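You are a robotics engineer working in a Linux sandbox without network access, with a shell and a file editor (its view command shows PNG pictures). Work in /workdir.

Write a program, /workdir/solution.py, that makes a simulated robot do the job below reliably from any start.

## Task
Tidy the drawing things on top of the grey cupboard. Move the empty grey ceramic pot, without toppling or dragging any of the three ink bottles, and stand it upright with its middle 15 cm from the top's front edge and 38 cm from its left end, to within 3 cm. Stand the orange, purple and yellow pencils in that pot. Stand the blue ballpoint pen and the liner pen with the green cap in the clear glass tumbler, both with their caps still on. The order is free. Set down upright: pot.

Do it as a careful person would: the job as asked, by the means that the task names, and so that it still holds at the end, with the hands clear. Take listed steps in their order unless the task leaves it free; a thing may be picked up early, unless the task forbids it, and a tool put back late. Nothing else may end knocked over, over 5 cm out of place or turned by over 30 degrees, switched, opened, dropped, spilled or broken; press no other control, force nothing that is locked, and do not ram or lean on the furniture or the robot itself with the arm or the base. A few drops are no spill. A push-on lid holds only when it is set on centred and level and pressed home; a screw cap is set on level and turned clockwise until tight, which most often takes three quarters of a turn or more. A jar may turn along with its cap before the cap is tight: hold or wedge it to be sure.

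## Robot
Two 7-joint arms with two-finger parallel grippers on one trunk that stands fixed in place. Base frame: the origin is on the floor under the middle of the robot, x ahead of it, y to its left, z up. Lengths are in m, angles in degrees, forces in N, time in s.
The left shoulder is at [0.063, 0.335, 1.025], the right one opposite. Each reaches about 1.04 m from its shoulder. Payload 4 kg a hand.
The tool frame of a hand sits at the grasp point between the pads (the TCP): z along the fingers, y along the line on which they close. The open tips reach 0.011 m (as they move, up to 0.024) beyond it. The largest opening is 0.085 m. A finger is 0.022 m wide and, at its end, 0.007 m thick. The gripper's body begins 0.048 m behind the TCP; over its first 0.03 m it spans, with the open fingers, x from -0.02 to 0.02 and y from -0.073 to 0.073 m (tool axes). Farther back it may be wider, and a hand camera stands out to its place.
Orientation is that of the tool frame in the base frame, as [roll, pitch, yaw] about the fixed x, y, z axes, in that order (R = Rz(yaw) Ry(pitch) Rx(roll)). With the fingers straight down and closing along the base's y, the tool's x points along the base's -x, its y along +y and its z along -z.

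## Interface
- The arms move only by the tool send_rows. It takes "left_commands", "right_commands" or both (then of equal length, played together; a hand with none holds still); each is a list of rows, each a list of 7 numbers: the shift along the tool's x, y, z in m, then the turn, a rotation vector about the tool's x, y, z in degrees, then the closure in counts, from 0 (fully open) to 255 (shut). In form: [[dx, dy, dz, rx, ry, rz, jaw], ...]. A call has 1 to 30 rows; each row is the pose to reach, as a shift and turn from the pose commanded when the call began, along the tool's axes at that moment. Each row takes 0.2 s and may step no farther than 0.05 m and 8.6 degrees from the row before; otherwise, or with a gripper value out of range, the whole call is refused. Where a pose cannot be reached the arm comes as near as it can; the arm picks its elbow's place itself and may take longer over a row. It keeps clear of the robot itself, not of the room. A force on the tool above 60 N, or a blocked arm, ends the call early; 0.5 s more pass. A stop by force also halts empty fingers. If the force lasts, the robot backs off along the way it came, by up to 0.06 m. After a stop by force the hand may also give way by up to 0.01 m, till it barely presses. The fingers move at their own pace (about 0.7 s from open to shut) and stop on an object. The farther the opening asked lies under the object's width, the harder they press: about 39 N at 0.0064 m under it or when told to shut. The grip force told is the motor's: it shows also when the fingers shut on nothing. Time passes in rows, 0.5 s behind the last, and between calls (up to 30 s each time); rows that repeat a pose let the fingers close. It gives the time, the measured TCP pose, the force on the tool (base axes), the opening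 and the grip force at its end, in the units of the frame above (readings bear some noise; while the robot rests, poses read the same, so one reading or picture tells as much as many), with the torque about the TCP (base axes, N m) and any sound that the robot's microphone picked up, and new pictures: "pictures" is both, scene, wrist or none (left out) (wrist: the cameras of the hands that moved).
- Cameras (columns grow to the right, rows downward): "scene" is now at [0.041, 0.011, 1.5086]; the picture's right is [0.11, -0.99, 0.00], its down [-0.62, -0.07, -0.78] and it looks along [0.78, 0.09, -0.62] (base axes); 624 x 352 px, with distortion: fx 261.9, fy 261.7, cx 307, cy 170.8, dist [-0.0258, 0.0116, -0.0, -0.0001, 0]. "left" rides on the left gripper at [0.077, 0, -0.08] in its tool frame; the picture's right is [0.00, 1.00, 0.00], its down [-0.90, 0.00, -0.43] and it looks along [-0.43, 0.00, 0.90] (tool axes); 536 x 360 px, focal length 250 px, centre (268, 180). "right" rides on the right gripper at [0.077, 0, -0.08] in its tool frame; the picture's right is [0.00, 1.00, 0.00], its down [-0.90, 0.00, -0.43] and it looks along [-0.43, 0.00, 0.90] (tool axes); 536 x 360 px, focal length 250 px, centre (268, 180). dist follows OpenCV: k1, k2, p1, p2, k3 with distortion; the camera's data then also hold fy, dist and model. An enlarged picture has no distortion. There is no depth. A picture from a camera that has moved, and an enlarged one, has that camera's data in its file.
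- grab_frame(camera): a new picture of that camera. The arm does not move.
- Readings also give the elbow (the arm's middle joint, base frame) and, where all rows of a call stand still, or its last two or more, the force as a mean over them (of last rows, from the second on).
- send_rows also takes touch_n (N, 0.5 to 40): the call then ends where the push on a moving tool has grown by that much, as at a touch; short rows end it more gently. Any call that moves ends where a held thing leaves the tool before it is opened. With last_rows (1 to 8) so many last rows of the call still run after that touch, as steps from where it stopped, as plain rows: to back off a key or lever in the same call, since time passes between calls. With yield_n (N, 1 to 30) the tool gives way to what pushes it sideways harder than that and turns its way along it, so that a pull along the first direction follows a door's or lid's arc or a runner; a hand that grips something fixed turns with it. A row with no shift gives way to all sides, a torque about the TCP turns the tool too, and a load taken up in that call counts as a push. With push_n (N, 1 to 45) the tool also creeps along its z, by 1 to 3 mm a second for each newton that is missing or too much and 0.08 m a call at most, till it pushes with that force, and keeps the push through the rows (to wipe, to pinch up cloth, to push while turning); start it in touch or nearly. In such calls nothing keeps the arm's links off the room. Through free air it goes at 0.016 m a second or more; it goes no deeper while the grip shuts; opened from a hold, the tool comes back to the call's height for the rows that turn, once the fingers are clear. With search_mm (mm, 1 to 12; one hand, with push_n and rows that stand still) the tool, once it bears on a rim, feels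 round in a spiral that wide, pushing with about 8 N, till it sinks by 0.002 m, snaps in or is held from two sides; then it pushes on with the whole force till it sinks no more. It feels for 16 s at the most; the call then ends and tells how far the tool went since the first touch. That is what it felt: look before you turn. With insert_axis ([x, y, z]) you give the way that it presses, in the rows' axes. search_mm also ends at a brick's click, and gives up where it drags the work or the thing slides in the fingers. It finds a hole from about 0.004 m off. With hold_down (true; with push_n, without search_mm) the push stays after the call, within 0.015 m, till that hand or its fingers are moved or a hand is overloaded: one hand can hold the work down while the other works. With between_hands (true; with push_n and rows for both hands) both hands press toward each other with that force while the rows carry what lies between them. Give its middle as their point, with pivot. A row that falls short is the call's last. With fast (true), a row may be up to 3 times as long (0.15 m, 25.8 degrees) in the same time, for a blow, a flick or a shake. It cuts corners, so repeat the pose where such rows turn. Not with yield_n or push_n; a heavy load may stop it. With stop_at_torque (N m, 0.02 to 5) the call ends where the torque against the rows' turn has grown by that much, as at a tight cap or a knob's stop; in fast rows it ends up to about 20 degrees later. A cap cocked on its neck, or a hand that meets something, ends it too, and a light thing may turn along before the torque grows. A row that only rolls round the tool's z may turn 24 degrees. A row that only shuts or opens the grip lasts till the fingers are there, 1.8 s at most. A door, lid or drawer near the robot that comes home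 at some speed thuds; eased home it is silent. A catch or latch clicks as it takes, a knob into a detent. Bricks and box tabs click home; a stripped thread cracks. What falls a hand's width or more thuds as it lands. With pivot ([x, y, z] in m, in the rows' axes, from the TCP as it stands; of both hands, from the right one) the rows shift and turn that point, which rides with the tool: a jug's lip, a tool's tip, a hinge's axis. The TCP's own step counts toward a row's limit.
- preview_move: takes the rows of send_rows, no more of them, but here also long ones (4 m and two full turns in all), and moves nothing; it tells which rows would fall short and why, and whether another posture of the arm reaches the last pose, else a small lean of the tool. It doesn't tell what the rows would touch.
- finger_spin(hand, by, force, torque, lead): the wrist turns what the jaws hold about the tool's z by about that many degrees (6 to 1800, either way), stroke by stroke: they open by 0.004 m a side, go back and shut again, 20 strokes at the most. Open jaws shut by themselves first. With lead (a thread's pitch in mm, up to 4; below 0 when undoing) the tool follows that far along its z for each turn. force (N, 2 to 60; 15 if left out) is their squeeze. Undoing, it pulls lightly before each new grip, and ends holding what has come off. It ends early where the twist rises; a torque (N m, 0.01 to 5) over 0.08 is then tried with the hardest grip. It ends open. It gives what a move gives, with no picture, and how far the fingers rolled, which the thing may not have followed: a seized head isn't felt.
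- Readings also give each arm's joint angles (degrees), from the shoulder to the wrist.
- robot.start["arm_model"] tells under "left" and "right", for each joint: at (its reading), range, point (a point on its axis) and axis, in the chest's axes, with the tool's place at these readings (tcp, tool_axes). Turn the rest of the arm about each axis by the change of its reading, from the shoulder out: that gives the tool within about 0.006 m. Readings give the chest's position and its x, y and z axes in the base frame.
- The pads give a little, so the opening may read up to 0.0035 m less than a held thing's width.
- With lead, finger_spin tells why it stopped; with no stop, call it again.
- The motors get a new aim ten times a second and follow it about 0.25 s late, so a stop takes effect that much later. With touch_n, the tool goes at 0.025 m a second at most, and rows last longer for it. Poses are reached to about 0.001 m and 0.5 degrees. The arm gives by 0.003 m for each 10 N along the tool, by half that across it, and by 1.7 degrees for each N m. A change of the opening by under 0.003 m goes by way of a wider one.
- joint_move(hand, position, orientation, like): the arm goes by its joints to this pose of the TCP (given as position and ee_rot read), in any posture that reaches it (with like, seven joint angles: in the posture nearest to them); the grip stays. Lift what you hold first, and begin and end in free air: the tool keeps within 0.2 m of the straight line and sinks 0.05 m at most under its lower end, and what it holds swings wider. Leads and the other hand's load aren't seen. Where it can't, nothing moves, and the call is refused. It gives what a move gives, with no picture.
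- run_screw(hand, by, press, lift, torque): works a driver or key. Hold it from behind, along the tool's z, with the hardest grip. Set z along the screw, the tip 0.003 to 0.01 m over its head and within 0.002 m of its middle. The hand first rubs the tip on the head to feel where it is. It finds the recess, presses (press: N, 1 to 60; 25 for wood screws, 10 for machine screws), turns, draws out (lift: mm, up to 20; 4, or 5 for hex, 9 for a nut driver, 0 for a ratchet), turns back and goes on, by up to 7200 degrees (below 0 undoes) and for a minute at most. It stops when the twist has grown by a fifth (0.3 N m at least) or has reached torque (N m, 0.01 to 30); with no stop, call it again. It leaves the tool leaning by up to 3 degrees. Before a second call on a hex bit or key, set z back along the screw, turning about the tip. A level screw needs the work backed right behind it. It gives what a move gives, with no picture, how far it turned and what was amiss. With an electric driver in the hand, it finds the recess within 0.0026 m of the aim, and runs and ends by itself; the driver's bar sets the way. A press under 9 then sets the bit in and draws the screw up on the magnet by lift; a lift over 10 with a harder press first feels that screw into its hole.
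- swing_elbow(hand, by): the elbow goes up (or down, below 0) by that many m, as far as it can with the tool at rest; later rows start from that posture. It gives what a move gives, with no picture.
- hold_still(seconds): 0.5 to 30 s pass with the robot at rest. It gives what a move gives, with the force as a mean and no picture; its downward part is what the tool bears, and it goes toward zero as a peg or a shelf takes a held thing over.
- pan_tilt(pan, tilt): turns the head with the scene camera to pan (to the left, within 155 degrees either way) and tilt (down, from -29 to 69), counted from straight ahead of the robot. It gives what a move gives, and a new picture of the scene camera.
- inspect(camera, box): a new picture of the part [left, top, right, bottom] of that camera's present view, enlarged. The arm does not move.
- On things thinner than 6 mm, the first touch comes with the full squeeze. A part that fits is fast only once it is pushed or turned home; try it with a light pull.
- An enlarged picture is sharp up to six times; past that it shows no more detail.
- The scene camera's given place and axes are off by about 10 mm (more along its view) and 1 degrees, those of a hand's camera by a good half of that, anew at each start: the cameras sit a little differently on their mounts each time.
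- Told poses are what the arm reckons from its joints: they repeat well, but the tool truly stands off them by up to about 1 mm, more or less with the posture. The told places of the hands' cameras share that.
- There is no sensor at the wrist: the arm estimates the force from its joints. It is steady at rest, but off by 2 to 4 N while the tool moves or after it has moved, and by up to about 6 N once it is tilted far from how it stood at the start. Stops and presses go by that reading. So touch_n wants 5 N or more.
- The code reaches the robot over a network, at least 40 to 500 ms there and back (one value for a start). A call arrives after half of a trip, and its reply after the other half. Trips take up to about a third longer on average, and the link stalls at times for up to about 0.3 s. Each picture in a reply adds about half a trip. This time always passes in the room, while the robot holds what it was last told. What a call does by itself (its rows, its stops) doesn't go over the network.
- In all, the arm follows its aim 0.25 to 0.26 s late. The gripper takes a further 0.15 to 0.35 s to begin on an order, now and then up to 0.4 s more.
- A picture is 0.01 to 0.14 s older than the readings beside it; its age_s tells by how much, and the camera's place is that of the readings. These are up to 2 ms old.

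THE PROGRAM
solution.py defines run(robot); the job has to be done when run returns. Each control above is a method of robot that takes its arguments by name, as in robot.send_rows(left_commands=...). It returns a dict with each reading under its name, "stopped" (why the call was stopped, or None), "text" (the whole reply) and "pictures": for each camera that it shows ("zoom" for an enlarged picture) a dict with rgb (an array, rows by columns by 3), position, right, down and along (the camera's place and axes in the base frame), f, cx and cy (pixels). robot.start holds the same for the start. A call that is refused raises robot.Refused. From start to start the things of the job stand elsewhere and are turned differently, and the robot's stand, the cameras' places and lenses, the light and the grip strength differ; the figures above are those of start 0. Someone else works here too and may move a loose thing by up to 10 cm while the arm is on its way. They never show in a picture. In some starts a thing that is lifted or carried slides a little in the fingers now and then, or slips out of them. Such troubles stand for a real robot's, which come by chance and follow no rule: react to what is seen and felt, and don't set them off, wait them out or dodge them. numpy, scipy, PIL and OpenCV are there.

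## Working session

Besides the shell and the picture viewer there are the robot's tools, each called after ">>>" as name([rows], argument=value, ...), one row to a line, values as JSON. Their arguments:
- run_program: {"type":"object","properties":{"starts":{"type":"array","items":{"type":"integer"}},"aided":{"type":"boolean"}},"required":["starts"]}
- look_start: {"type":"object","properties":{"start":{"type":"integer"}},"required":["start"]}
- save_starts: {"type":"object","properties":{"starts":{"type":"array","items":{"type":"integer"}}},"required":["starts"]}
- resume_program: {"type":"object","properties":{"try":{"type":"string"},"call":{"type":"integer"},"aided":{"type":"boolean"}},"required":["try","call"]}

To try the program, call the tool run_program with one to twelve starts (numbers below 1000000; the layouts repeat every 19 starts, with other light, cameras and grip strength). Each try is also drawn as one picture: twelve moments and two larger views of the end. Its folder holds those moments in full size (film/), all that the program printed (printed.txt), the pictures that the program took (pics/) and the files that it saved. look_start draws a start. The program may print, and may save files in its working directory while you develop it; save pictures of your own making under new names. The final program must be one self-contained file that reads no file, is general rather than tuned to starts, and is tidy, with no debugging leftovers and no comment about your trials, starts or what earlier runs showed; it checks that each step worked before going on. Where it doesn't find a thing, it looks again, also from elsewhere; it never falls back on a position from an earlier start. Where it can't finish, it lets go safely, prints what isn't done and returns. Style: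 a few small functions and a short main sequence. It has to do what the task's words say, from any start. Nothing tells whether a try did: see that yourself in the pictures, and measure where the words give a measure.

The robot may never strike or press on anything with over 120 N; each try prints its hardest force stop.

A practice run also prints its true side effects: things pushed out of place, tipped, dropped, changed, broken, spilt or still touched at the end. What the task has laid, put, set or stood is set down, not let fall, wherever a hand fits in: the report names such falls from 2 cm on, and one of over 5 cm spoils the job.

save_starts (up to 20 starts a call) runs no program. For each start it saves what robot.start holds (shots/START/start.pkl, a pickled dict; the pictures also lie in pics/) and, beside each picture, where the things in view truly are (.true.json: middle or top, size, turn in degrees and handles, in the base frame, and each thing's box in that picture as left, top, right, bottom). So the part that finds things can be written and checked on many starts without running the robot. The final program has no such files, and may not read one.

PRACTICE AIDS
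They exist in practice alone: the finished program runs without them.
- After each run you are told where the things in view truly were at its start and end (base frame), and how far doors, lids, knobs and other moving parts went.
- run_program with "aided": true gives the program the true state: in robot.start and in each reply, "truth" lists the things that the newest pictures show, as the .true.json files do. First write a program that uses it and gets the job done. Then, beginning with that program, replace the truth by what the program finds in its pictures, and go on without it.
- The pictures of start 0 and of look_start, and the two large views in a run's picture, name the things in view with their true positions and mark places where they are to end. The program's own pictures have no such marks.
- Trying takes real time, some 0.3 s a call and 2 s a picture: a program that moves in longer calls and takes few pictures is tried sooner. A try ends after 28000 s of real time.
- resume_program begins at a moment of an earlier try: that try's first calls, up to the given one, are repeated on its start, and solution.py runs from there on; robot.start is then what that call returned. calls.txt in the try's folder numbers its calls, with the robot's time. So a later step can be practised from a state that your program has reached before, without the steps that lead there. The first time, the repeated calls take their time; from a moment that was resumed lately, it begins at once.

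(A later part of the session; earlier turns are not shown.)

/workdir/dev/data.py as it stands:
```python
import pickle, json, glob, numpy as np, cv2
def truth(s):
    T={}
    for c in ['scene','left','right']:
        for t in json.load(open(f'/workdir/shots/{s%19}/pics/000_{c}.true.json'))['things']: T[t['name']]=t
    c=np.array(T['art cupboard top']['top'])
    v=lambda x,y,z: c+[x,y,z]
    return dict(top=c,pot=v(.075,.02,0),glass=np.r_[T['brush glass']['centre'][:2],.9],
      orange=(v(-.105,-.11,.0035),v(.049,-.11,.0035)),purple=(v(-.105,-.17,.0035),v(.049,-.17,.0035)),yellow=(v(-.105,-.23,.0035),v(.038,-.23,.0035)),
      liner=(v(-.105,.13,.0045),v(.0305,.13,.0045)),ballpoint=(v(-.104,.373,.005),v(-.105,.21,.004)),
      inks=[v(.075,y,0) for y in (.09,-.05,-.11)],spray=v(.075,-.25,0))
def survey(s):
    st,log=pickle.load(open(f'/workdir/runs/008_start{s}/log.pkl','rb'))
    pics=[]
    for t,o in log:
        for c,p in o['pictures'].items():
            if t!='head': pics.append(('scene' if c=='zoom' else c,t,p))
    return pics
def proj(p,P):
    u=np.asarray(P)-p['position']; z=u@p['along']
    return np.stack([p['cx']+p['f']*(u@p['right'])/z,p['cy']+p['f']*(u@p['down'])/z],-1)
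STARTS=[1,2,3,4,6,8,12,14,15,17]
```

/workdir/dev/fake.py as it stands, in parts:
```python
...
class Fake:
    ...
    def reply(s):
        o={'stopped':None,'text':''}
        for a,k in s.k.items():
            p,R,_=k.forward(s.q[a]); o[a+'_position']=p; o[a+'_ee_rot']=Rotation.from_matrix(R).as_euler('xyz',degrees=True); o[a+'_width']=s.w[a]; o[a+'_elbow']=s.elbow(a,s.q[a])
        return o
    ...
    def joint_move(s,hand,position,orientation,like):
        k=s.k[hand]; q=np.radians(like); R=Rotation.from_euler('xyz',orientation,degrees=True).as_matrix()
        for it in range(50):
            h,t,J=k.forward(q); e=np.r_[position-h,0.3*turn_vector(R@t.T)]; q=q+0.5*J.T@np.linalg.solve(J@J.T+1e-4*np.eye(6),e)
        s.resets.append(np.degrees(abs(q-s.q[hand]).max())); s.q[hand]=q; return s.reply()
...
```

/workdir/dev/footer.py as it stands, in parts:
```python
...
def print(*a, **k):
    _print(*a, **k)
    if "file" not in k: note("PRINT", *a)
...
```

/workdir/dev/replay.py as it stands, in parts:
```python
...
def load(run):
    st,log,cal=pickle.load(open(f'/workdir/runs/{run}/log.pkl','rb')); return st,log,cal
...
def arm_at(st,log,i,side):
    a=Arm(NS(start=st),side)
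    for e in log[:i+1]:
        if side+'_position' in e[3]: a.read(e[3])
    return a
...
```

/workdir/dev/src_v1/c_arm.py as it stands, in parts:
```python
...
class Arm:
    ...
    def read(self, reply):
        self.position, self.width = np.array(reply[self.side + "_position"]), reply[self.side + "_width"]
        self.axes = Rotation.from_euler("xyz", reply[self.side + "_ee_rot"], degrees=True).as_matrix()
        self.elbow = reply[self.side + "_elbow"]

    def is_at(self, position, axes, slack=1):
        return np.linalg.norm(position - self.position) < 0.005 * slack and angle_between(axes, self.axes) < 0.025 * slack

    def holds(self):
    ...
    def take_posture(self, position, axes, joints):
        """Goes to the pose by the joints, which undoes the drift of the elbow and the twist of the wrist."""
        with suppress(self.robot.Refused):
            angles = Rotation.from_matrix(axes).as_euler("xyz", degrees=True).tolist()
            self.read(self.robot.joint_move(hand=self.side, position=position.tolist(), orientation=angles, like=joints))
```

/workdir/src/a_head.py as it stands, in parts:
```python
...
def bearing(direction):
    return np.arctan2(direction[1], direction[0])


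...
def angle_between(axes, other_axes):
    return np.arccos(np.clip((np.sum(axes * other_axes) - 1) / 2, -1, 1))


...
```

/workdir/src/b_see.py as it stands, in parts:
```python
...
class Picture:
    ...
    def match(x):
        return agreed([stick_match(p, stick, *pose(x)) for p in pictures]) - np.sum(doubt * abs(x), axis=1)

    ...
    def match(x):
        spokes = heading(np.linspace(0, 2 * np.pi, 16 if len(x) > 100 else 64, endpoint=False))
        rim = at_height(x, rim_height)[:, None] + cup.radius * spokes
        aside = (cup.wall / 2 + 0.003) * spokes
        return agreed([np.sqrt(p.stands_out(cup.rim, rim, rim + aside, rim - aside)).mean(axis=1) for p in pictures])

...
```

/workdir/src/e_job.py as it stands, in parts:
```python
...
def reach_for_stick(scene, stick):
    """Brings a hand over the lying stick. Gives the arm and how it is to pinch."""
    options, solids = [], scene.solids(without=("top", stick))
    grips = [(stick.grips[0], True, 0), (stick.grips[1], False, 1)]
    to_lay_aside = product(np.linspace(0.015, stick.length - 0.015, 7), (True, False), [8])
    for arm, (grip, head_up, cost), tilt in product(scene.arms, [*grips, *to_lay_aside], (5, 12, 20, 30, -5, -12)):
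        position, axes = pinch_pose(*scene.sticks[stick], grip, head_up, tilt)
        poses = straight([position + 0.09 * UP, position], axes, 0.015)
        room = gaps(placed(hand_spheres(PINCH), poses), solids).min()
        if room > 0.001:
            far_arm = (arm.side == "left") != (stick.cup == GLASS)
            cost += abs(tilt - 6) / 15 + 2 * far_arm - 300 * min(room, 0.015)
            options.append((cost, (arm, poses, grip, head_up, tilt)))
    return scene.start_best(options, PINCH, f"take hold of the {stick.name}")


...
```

```bash
cd /workdir && sed -n '/^\[18[0-9]\]/p;/^\[19[0-4]\]/p' runs/011_start30/notes.txt | cut -c1-210; python - <<'EOF'
exec(open('/workdir/dev/replay.py').read())
st,log,cal=load('011_start30')
for i in (190,191,192,193):
    o=log[i][3]; print(i+1,log[i][0],o['right_ee_rot'],o['right_moment'],o['right_wrist_force'])
EOF
```

```text
[180]    in_hand/pick_up/set_fingers right 1 t 357.9 [0.6798, -0.1203, 0.9251] [-0.3, 0.0, 0.5] 0.008 [24.4, 49.8, 12.5, 52.2, -8.2, 74.0, 164.7] [0.3559, -0.202, 1.2948] 
[181]    __enter__/in_hand/go right 6 t 359.8 [0.6717, -0.1203, 0.9649] [-0.2, -0.6, 0.8] 0.008 [24.4, 47.3, 12.2, 49.8, -7.4, 78.8, 164.0] [0.3451, -0.2069, 1.309] 
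[183]    insert/start_best/sweep right 10 t 363.4 [0.656, -0.0597, 1.0644] [2.1, -0.9, -0.8] 0.008 [20.3, 26.4, 8.9, 81.2, -36.5, 45.9, 139.4] [0.2381, -0.27, 1.401] 
[184]    insert/start_best/sweep right 10 t 366.2 [0.6401, 0.0005, 1.1322] [2.4, -0.3, -4.3] 0.008 [5.2, 23.5, -10.2, 103.8, -107.2, 37.4, 162.8] [0.227, -0.3201, 1.411] 
[185]    insert/start_best/sweep right 6 t 368.1 [0.6301, 0.0329, 1.1382] [2.8, -0.2, -4.3] 0.008 [5.3, 32.5, -13.9, 111.2, -133.8, 58.4, 170.1] [0.2841, -0.3149, 1.3801] 
[187] refind pot [0.673 0.047 0.992] 0.379
[187] held 0.475 [-0.002 -0.    -0.   ] [-0.001 -0.    -0.012]
[189]    insert/start_best/sweep right 1 t 370.9 [0.6316, 0.0321, 1.1393] [2.2, 0.3, -4.7] 0.008 [5.2, 32.6, -14.1, 110.9, -133.6, 58.3, 169.3] [0.2849, -0.3151, 1.38] 
[190]    put_in_place/insert/feel_down right 20 t 375.6 [0.6322, 0.0319, 1.0459] [2.5, 0.7, -4.3] 0.008 [21.2, 43.6, 8.8, 114.2, -138.8, 77.9, 170.1] [0.333, -0.2301, 1.329] 
[191]    put_in_place/insert/feel_down right 1 t 376.5 [0.631, 0.0318, 1.0411] [2.6, 0.9, -5.1] 0.008 [21.3, 44.1, 8.8, 114.4, -139.0, 78.4, 170.7] [0.3358, -0.2292, 1.3259] 
[192]    put_in_place/insert/feel_down right 19 t 381.1 [0.6311, 0.0337, 1.0235] [0.6, 0.5, 5.4] 0.008 [26.7, 48.2, 16.5, 114.3, -141.6, 85.3, 168.6] [0.3439, -0.193, 1.304] 
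[192] lowered [-0.001  0.002 -0.006]
[193]    put_in_place/insert/set_fingers right 1 t 382.8 [0.6311, 0.0337, 1.0233] [1.2, 1.2, -4.4] 0.022 [26.7, 48.3, 16.5, 114.3, -141.6, 85.4, 168.8] [0.3439, -0.193, 1.304] 
[194]    put_in_place/insert/go right 7 t 385.2 [0.6032, -0.0089, 1.013] [4.1, 0.9, -4.9] 0.022 [23.2, 47.7, 18.3, 121.5, -137.2, 91.7, 171.3] [0.35, -0.2118, 1.306] 
[194] PRINT Setback: the right hand was stopped on its way
191 send_rows [83.6, -80.5, 151.7] [1.29, -1.03, -0.36] [2.6, 0.9, -5.1]
192 send_rows [77.3, -79.9, 158.0] [1.24, -1.06, -0.48] [0.6, 0.5, 5.4]
193 send_rows [77.1, -79.9, 158.2] [1.07, -0.86, -0.63] [1.2, 1.2, -4.4]
194 send_rows [82.2, -80.5, 153.1] [1.06, -0.94, -0.17] [4.1, 0.9, -4.9]
```

```bash
cd /workdir && for s in 23 26 27 31; do echo == $s; grep -E 'move_pot/(go|feel)' runs/011_start$s/notes.txt | sed -n '2,5p' | cut -c1-175; done; grep -h -E 'pinch' runs/011_*/notes.txt | cut -d' ' -f2- | sort | uniq -c; grep -h lowered runs/011_*/notes.txt | cut -d' ' -f3- | tr '\n' ' '
```

```text
== 23
[38]    put_in_place/move_pot/go left 6 t 79.4 [0.8299, 0.0171, 0.9787] [2.1, 3.2, 0.8] 0.085 [27.0, 47.4, 16.0, 78.4, -111.3, 19.0, 108.8] [0.34, 0.1939, 1.308] 
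[40]    put_in_place/move_pot/go left 5 t 83.0 [0.8301, 0.0178, 0.9963] [-1.1, 3.9, -2.1] 0.068 [26.2, 46.0, 14.5, 77.5, -104.8, 17.6, 103.1] [0.3351, 0.2009, 1.3158] 
[41]    put_in_place/move_pot/go left 15 t 86.7 [0.6762, -0.0031, 0.9957] [2.0, 2.5, -1.8] 0.068 [50.4, 34.6, 33.6, 107.3, -141.3, 25.7, 131.8] [0.2189, 0.148, 1.369] 
[42]    put_in_place/move_pot/feel_down left 20 t 91.2 [0.6766, -0.0038, 0.9786] [2.8, 1.9, 2.8] 0.068 [51.3, 37.1, 35.2, 108.1, -143.8, 28.6, 132.9] [0.2248, 0.1342, 1.3581] 
== 26
[38]    put_in_place/move_pot/go left 6 t 84.8 [0.7776, 0.0198, 0.9799] [2.6, 0.9, -0.2] 0.085 [31.4, 42.2, 19.0, 89.9, -125.3, 21.2, 122.7] [0.3049, 0.1871, 1.335] 
[40]    put_in_place/move_pot/go left 5 t 88.5 [0.7777, 0.0194, 0.9974] [1.5, -0.1, -3.1] 0.068 [29.2, 40.3, 15.3, 89.0, -121.2, 18.3, 120.3] [0.3011, 0.201, 1.3451] 
[41]    put_in_place/move_pot/go left 15 t 92.1 [0.6206, -0.0015, 0.9972] [1.7, -0.3, -3.3] 0.068 [57.1, 29.9, 36.1, 116.3, -150.5, 26.5, 140.9] [0.1811, 0.155, 1.388] 
[42]    put_in_place/move_pot/feel_down left 20 t 96.8 [0.6203, -0.0018, 0.9803] [1.7, -1.5, 0.5] 0.068 [57.6, 32.6, 37.2, 117.4, -152.3, 30.0, 141.3] [0.1891, 0.1401, 1.3771]
== 27
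[38]    put_in_place/move_pot/go left 5 t 93.0 [0.7793, 0.0685, 0.9799] [-1.7, 0.8, -1.3] 0.085 [27.0, 41.1, 20.2, 92.9, -121.9, 26.8, 122.1] [0.3097, 0.2091, 1.3409] 
[40]    put_in_place/move_pot/go left 5 t 97.6 [0.779, 0.0682, 0.9967] [-0.1, -1.4, -4.8] 0.068 [26.6, 39.4, 19.4, 92.2, -118.3, 25.2, 119.2] [0.3029, 0.215, 1.349] 
[41]    put_in_place/move_pot/go left 15 t 101.5 [0.6217, 0.0486, 0.9966] [-0.7, -1.6, -5.5] 0.068 [47.7, 27.1, 31.9, 120.4, -146.4, 30.9, 143.6] [0.1949, 0.1901, 1.3978] 
[42]    put_in_place/move_pot/feel_down left 20 t 106.4 [0.6229, 0.0478, 0.9809] [-1.0, -1.4, 0.3] 0.068 [47.9, 29.6, 32.6, 121.1, -148.0, 33.9, 144.2] [0.206, 0.1782, 1.389] 
== 31
[38]    put_in_place/move_pot/go left 5 t 79.8 [0.7784, 0.0204, 0.9798] [-3.1, 0.6, 3.2] 0.085 [31.1, 42.3, 18.7, 89.9, -125.4, 21.5, 122.8] [0.3069, 0.1881, 1.3351] 
[40]    put_in_place/move_pot/go left 5 t 83.3 [0.7785, 0.0207, 0.9968] [-1.8, 1.7, 0.4] 0.068 [29.6, 40.5, 16.4, 89.0, -120.4, 19.2, 119.0] [0.301, 0.199, 1.3439] 
[41]    put_in_place/move_pot/go left 15 t 86.9 [0.6216, -0.0012, 0.997] [-0.1, 2.5, 1.8] 0.068 [56.1, 29.8, 35.1, 116.2, -150.6, 26.6, 141.1] [0.184, 0.157, 1.388] 
[42]    put_in_place/move_pot/feel_down left 20 t 91.5 [0.622, -0.0013, 0.9796] [-1.1, 2.3, 3.5] 0.068 [56.6, 32.5, 36.2, 117.1, -152.3, 29.9, 141.6] [0.1921, 0.1421, 1.3782] 
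      8 pinch left 0.018 True 5
      8 pinch left 0.053 True 5
      8 pinch right 0.03 True 30
     20 pinch right 0.03 True 5
[-0.     0.    -0.002] [-0.     0.001 -0.003] [ 0.001  0.001 -0.002] [ 0.     0.    -0.001] [-0.001 -0.    -0.004] [ 0.    -0.001 -0.001] [ 0.     0.001 -0.002] [-0.     0.001 -0.001] [-0.     0.001 -0.001] [ 0.001  0.    -0.001] [ 0.     0.001 -0.001] [-0.001  0.    -0.002] [-0.     0.001 -0.002] [-0.     0.    -0.003] [-0.    -0.001 -0.001] [ 0.    -0.001 -0.002] [-0.     0.    -0.001] [ 0.     0.001 -0.001] [ 0.     0.    -0.004] [ 0.     0.    -0.001] [-0.    -0.001  0.   ] [ 0.    -0.    -0.001] [ 0.001  0.001 -0.004] [ 0.001 -0.001 -0.001] [ 0.    -0.    -0.002] [ 0.     0.    -0.002] [-0.     0.    -0.001] [ 0.001  0.    -0.002] [ 0.    -0.    -0.003] [-0.    -0.    -0.004] [0.001 0.    0.   ] [-0.     0.    -0.001] [ 0.001  0.    -0.002] [-0.001  0.002 -0.006] [ 0.001  0.001 -0.001] [-0.    -0.001 -0.001] [-0.     0.001 -0.001] [ 0.001  0.001 -0.003] [ 0.    -0.001 -0.002] [-0.     0.001 -0.001] 
```

```bash
cd /workdir && python - <<'EOF'
import re,glob,numpy as np
from collections import defaultdict
D=defaultdict(list)
for f in sorted(glob.glob('runs/011_*/notes.txt')):
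    L=open(f).read().split('\n')
    for i,l in enumerate(L):
        m=re.match(r'\[\d+\] (.*) (lying|standing) ([\d.]+)',l)
        if m:
            if m[2]=='standing':
                ly=float(re.match(r'\[\d+\] (.*) (lying) ([\d.]+)',L[i-1])[3]); D[m[1],'stand'].append(float(m[3])); D[m[1],'falselying'].append(ly)
            elif 'standing' not in L[i+1]: D[m[1],'lying'].append(float(m[3]))
        m=re.match(r'\[\d+\] dict_values\(\[\(array.*?\), ([\d.]+)\), \(array.*?\), ([\d.]+)\)',l)
        if m: D['pot','survey'].append(float(m[1])); D['glass','survey'].append(float(m[2]))
        m=re.match(r'\[\d+\] refind (.*) \[.*\] ([\d.]+)',l)
        if m: D[m[1],'refind'].append(float(m[2]))
        m=re.match(r'\[\d+\] (held|close) ([\d.]+)',l)
        if m: D[m[1],''].append(float(m[2]))
for k in sorted(D): print(k,len(D[k]),np.percentile(D[k],[0,5,50,95,100]).round(2))
EOF
grep -h '\] held' runs/011_*/notes.txt | awk '{print}' | cut -c1-80 | sort -k3 | head -8
```

```text
('ballpoint pen', 'falselying') 37 [0.11 0.12 0.13 0.15 0.15]
('ballpoint pen', 'lying') 24 [0.5  0.5  0.61 0.65 0.65]
('ballpoint pen', 'stand') 37 [0.53 0.53 0.55 0.65 0.66]
('close', '') 88 [0.69 0.7  0.83 0.87 0.88]
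('glass', 'survey') 61 [0.36 0.36 0.46 0.55 0.6 ]
('glass tumbler', 'refind') 16 [0.35 0.35 0.42 0.54 0.55]
('held', '') 41 [0.27 0.28 0.55 0.64 0.7 ]
('liner pen', 'falselying') 45 [0.08 0.08 0.12 0.17 0.17]
('liner pen', 'lying') 16 [0.72 0.74 0.77 0.79 0.79]
('liner pen', 'stand') 45 [0.32 0.33 0.47 0.63 0.64]
('orange pencil', 'falselying') 18 [0.13 0.14 0.19 0.24 0.25]
('orange pencil', 'lying') 43 [0.72 0.72 0.73 0.78 0.78]
('orange pencil', 'stand') 18 [0.33 0.37 0.44 0.45 0.45]
('pot', 'refind') 43 [0.31 0.32 0.55 0.82 0.82]
('pot', 'survey') 61 [0.29 0.31 0.51 0.62 0.63]
('purple pencil', 'falselying') 20 [0.11 0.12 0.15 0.19 0.19]
('purple pencil', 'lying') 41 [0.67 0.67 0.72 0.73 0.74]
('purple pencil', 'stand') 20 [0.3  0.31 0.43 0.45 0.46]
('yellow pencil', 'falselying') 12 [0.1  0.11 0.16 0.17 0.18]
('yellow pencil', 'lying') 49 [0.73 0.74 0.78 0.8  0.8 ]
('yellow pencil', 'stand') 12 [0.29 0.29 0.4  0.42 0.42]
[100] held 0.268 [-0.002 -0.    -0.002] [-0.     0.    -0.002]
[100] held 0.272 [-0.002 -0.    -0.003] [ 0.    -0.     0.002]
[100] held 0.283 [-0.004 -0.    -0.001] [ 0. -0.  0.]
[101] held 0.289 [-0.001 -0.    -0.001] [ 0.    -0.     0.003]
[100] held 0.289 [-0.001 -0.    -0.002] [0.001 0.    0.007]
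[99] held 0.292 [-0.003  0.    -0.004] [0.002 0.    0.017]
[100] held 0.329 [-0.    -0.    -0.002] [ 0.    -0.     0.005]
[102] held 0.341 [-0.006  0.    -0.   ] [ 0.    -0.     0.003]
```

```bash
cd /workdir && cat > dev/t_lean.py <<'EOF'
exec(open('/workdir/dev/replay.py').read())
import re
for run in sys.argv[1:]:
    st,log,cal=load(run); out=[]
    for i,e in enumerate(log):
        if e[0]=='send_rows' and e[2][-3:-1]==['insert','set_fingers']:
            side='left' if 'left_commands' in e[1] else 'right'; a=arm_at(st,log,i,side)
            up=a.axes@np.array([np.cos(np.radians(5)),0,np.sin(np.radians(5))]); az=np.degrees(bearing(a.axes[:,2]))
            out.append(f"{side[0]} az{az:.0f} lean@{np.degrees(bearing(up)):.0f}/{np.degrees(np.arccos(up[2])):.0f}")
    L=[l for l in open(f'/workdir/runs/{run}/notes.txt') if 'standing' in l][-5:]; fin=[]
    for l in L:
        v=np.array([float(x) for x in re.findall(r'array\(\[(.*?)\]\)',l)[1].split(',')]); v*=np.sign(v[2])
        fin.append(f"{np.degrees(bearing(v)):.0f}/{np.degrees(np.arccos(v[2])):.0f}")
    print(run,' | '.join(f'{a} -> {b}' for a,b in zip(out,fin)))
EOF
python dev/t_lean.py 011_start23 011_start25 011_start26 011_start27 011_start28 011_start29 011_start30 011_start31
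```

```text
011_start23 l az-50 lean@-68/20 -> -84/14 | l az-52 lean@13/10 -> 109/39 | r az52 lean@51/20 -> 119/14 | r az53 lean@1/14 -> 52/19 | r az51 lean@89/16 -> -30/14
011_start25 l az-38 lean@-38/20 -> -45/14 | l az-40 lean@-9/18 -> 21/38 | r az47 lean@47/47 -> 52/10 | r az47 lean@125/10 -> -179/16 | r az49 lean@12/17 -> -16/15
011_start26 l az-32 lean@-48/21 -> -64/14 | l az-35 lean@12/15 -> 118/39 | r az52 lean@52/20 -> -140/13 | r az53 lean@7/15 -> 42/18 | r az52 lean@-138/2 -> -57/18
011_start27 l az-34 lean@-54/18 -> -68/12 | l az-36 lean@14/15 -> 113/38 | r az56 lean@57/45 -> 61/12 | r az56 lean@124/10 -> -177/16 | r az56 lean@-18/10 -> -65/13
011_start28 l az-33 lean@-34/23 -> -33/14 | l az-35 lean@-4/19 -> 27/17 | r az56 lean@57/46 -> 52/17 | r az56 lean@-25/10 -> -64/14 | r az56 lean@137/10 -> -177/17
011_start29 l az-37 lean@-37/21 -> -37/16 | l az-39 lean@-5/18 -> 34/38 | r az51 lean@51/46 -> 54/14 | r az52 lean@-56/6 -> -103/15 | r az51 lean@129/10 -> -176/15
011_start30 l az-33 lean@-33/20 -> -23/16 | l az-34 lean@14/15 -> 117/38 | r az56 lean@56/45 -> 48/14 | r az55 lean@130/10 -> -172/17 | r az56 lean@-21/10 -> -62/15
011_start31 l az-45 lean@-44/21 -> -45/14 | l az-47 lean@-14/19 -> 13/37 | r az51 lean@51/20 -> 125/12 | r az53 lean@-3/13 -> 53/16 | r az50 lean@85/17 -> -57/16
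```

View /workdir/runs/011_start29/film.png

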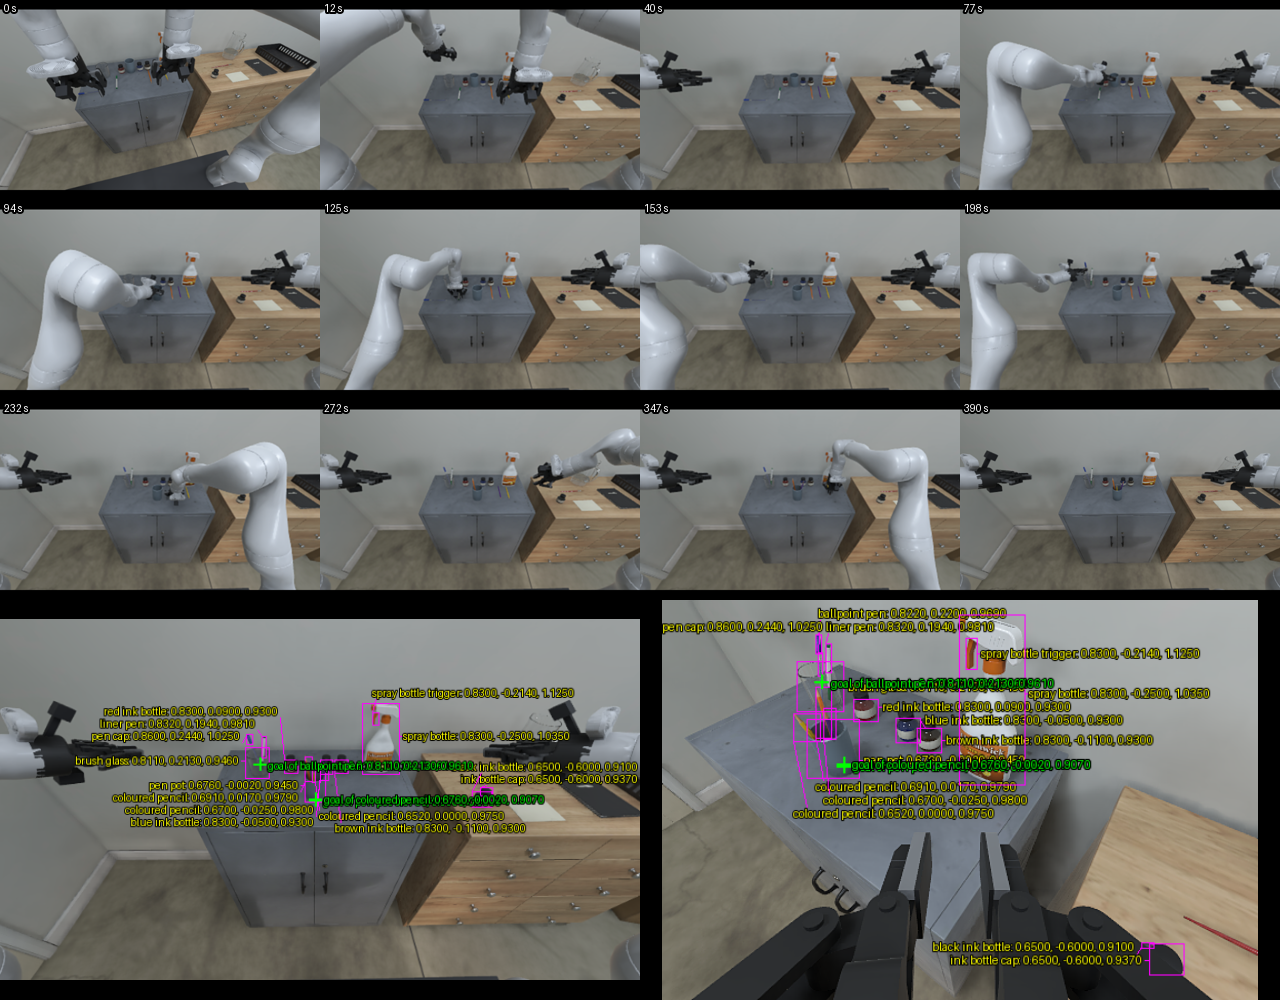

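```bash
cd /workdir && python - <<'EOF'
def sub(path, old, new):
    s=open(path).read(); assert s.count(old)==1,(path,old,s.count(old)); open(path,'w').write(s.replace(old,new))
c='src/c_arm.py'; d='src/d_scene.py'; e='src/e_job.py'
sub(c,'''        self.elbow = reply[self.side + "_elbow"]

    def is_at(self, position, axes, slack=1):
        return np.linalg.norm(position - self.position) < 0.005 * slack and angle_between(axes, self.axes) < 0.025 * slack
''','''        self.elbow, self.joints = reply[self.side + "_elbow"], np.array(reply[self.side + "_joint angles"])

    def is_at(self, position, axes, distance=0.005, angle=0.04):
        return np.linalg.norm(position - self.position) < distance and angle_between(axes, self.axes) < angle
''')
sub(c,'''        """Goes to the pose by the joints, which undoes the drift of the elbow and the twist of the wrist."""
        with suppress(self.robot.Refused):
            angles = Rotation.from_matrix(axes).as_euler("xyz", degrees=True).tolist()
            self.read(self.robot.joint_move(hand=self.side, position=position.tolist(), orientation=angles, like=joints))
''','''        """Goes to the pose by the joints, if need be in stages. That undoes the drift of the elbow and wrist."""
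        pose = {"position": position.tolist(), "orientation": Rotation.from_matrix(axes).as_euler("xyz", True).tolist()}
        for share in (1, 0.5, 1, 0.3, 0.5, 1):
            if self.is_at(position, axes) and abs(joints - self.joints).max() < 20:
                return
            like = self.joints + share * (joints - self.joints)
            with suppress(self.robot.Refused):
                self.read(self.robot.joint_move(hand=self.side, like=like.tolist(), **pose))
''')
sub(e,'slack=4','distance=0.02, angle=0.1')
sub(e,'(5, 12, 20, 30, -5, -12)','(5, 12, -5, -12, 20)')
sub(e,'cost += abs(tilt - 6) / 15 + 2 * far_arm - 300 * min(room, 0.015)','cost += (tilt / 12) ** 2 + (tilt < 0) + 2 * far_arm - 300 * min(room, 0.008)')
EOF
sed -i "s/o\[a+'_elbow'\]=s.elbow(a,s.q\[a\])/o[a+'_elbow']=s.elbow(a,s.q[a]); o[a+'_joint angles']=np.degrees(s.q[a])/" dev/fake.py; ./build.sh dev; timeout 550 python dev/t_stress.py '[-10,8,45,105,-65,80,110]' 19 2
```

```text
967 solution.py
5 liner pen [-0.01  0.06] no hand can insert (array([-0.03,  0.19,  0.  ]), -4) prev 1
8 liner pen [ 0.02 -0.09] no hand can insert (array([-0.01,  0.05,  0.  ]), -9) prev 9
9 liner pen [ 0.01 -0.04] no hand can insert (array([-0.02,  0.08,  0.  ]), 3) prev 6
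9 orange pencil [ 0.02 -0.08] no hand can take hold of the orange pencil (array([-0.01, -0.19,  0.  ]), -3) prev 0
14 purple pencil [-0.    0.09] no hand can insert (array([-0.03, -0.07,  0.  ]), -8) prev 57
[-10, 8, 45, 105, -65, 80, 110] fails 5 / 114 elbow z [1.09 1.2  1.25 1.29] y 0.74 prev [ 3.  5. 58.] t [1.19 1.97 4.56] reset [46.63 70.17]
```

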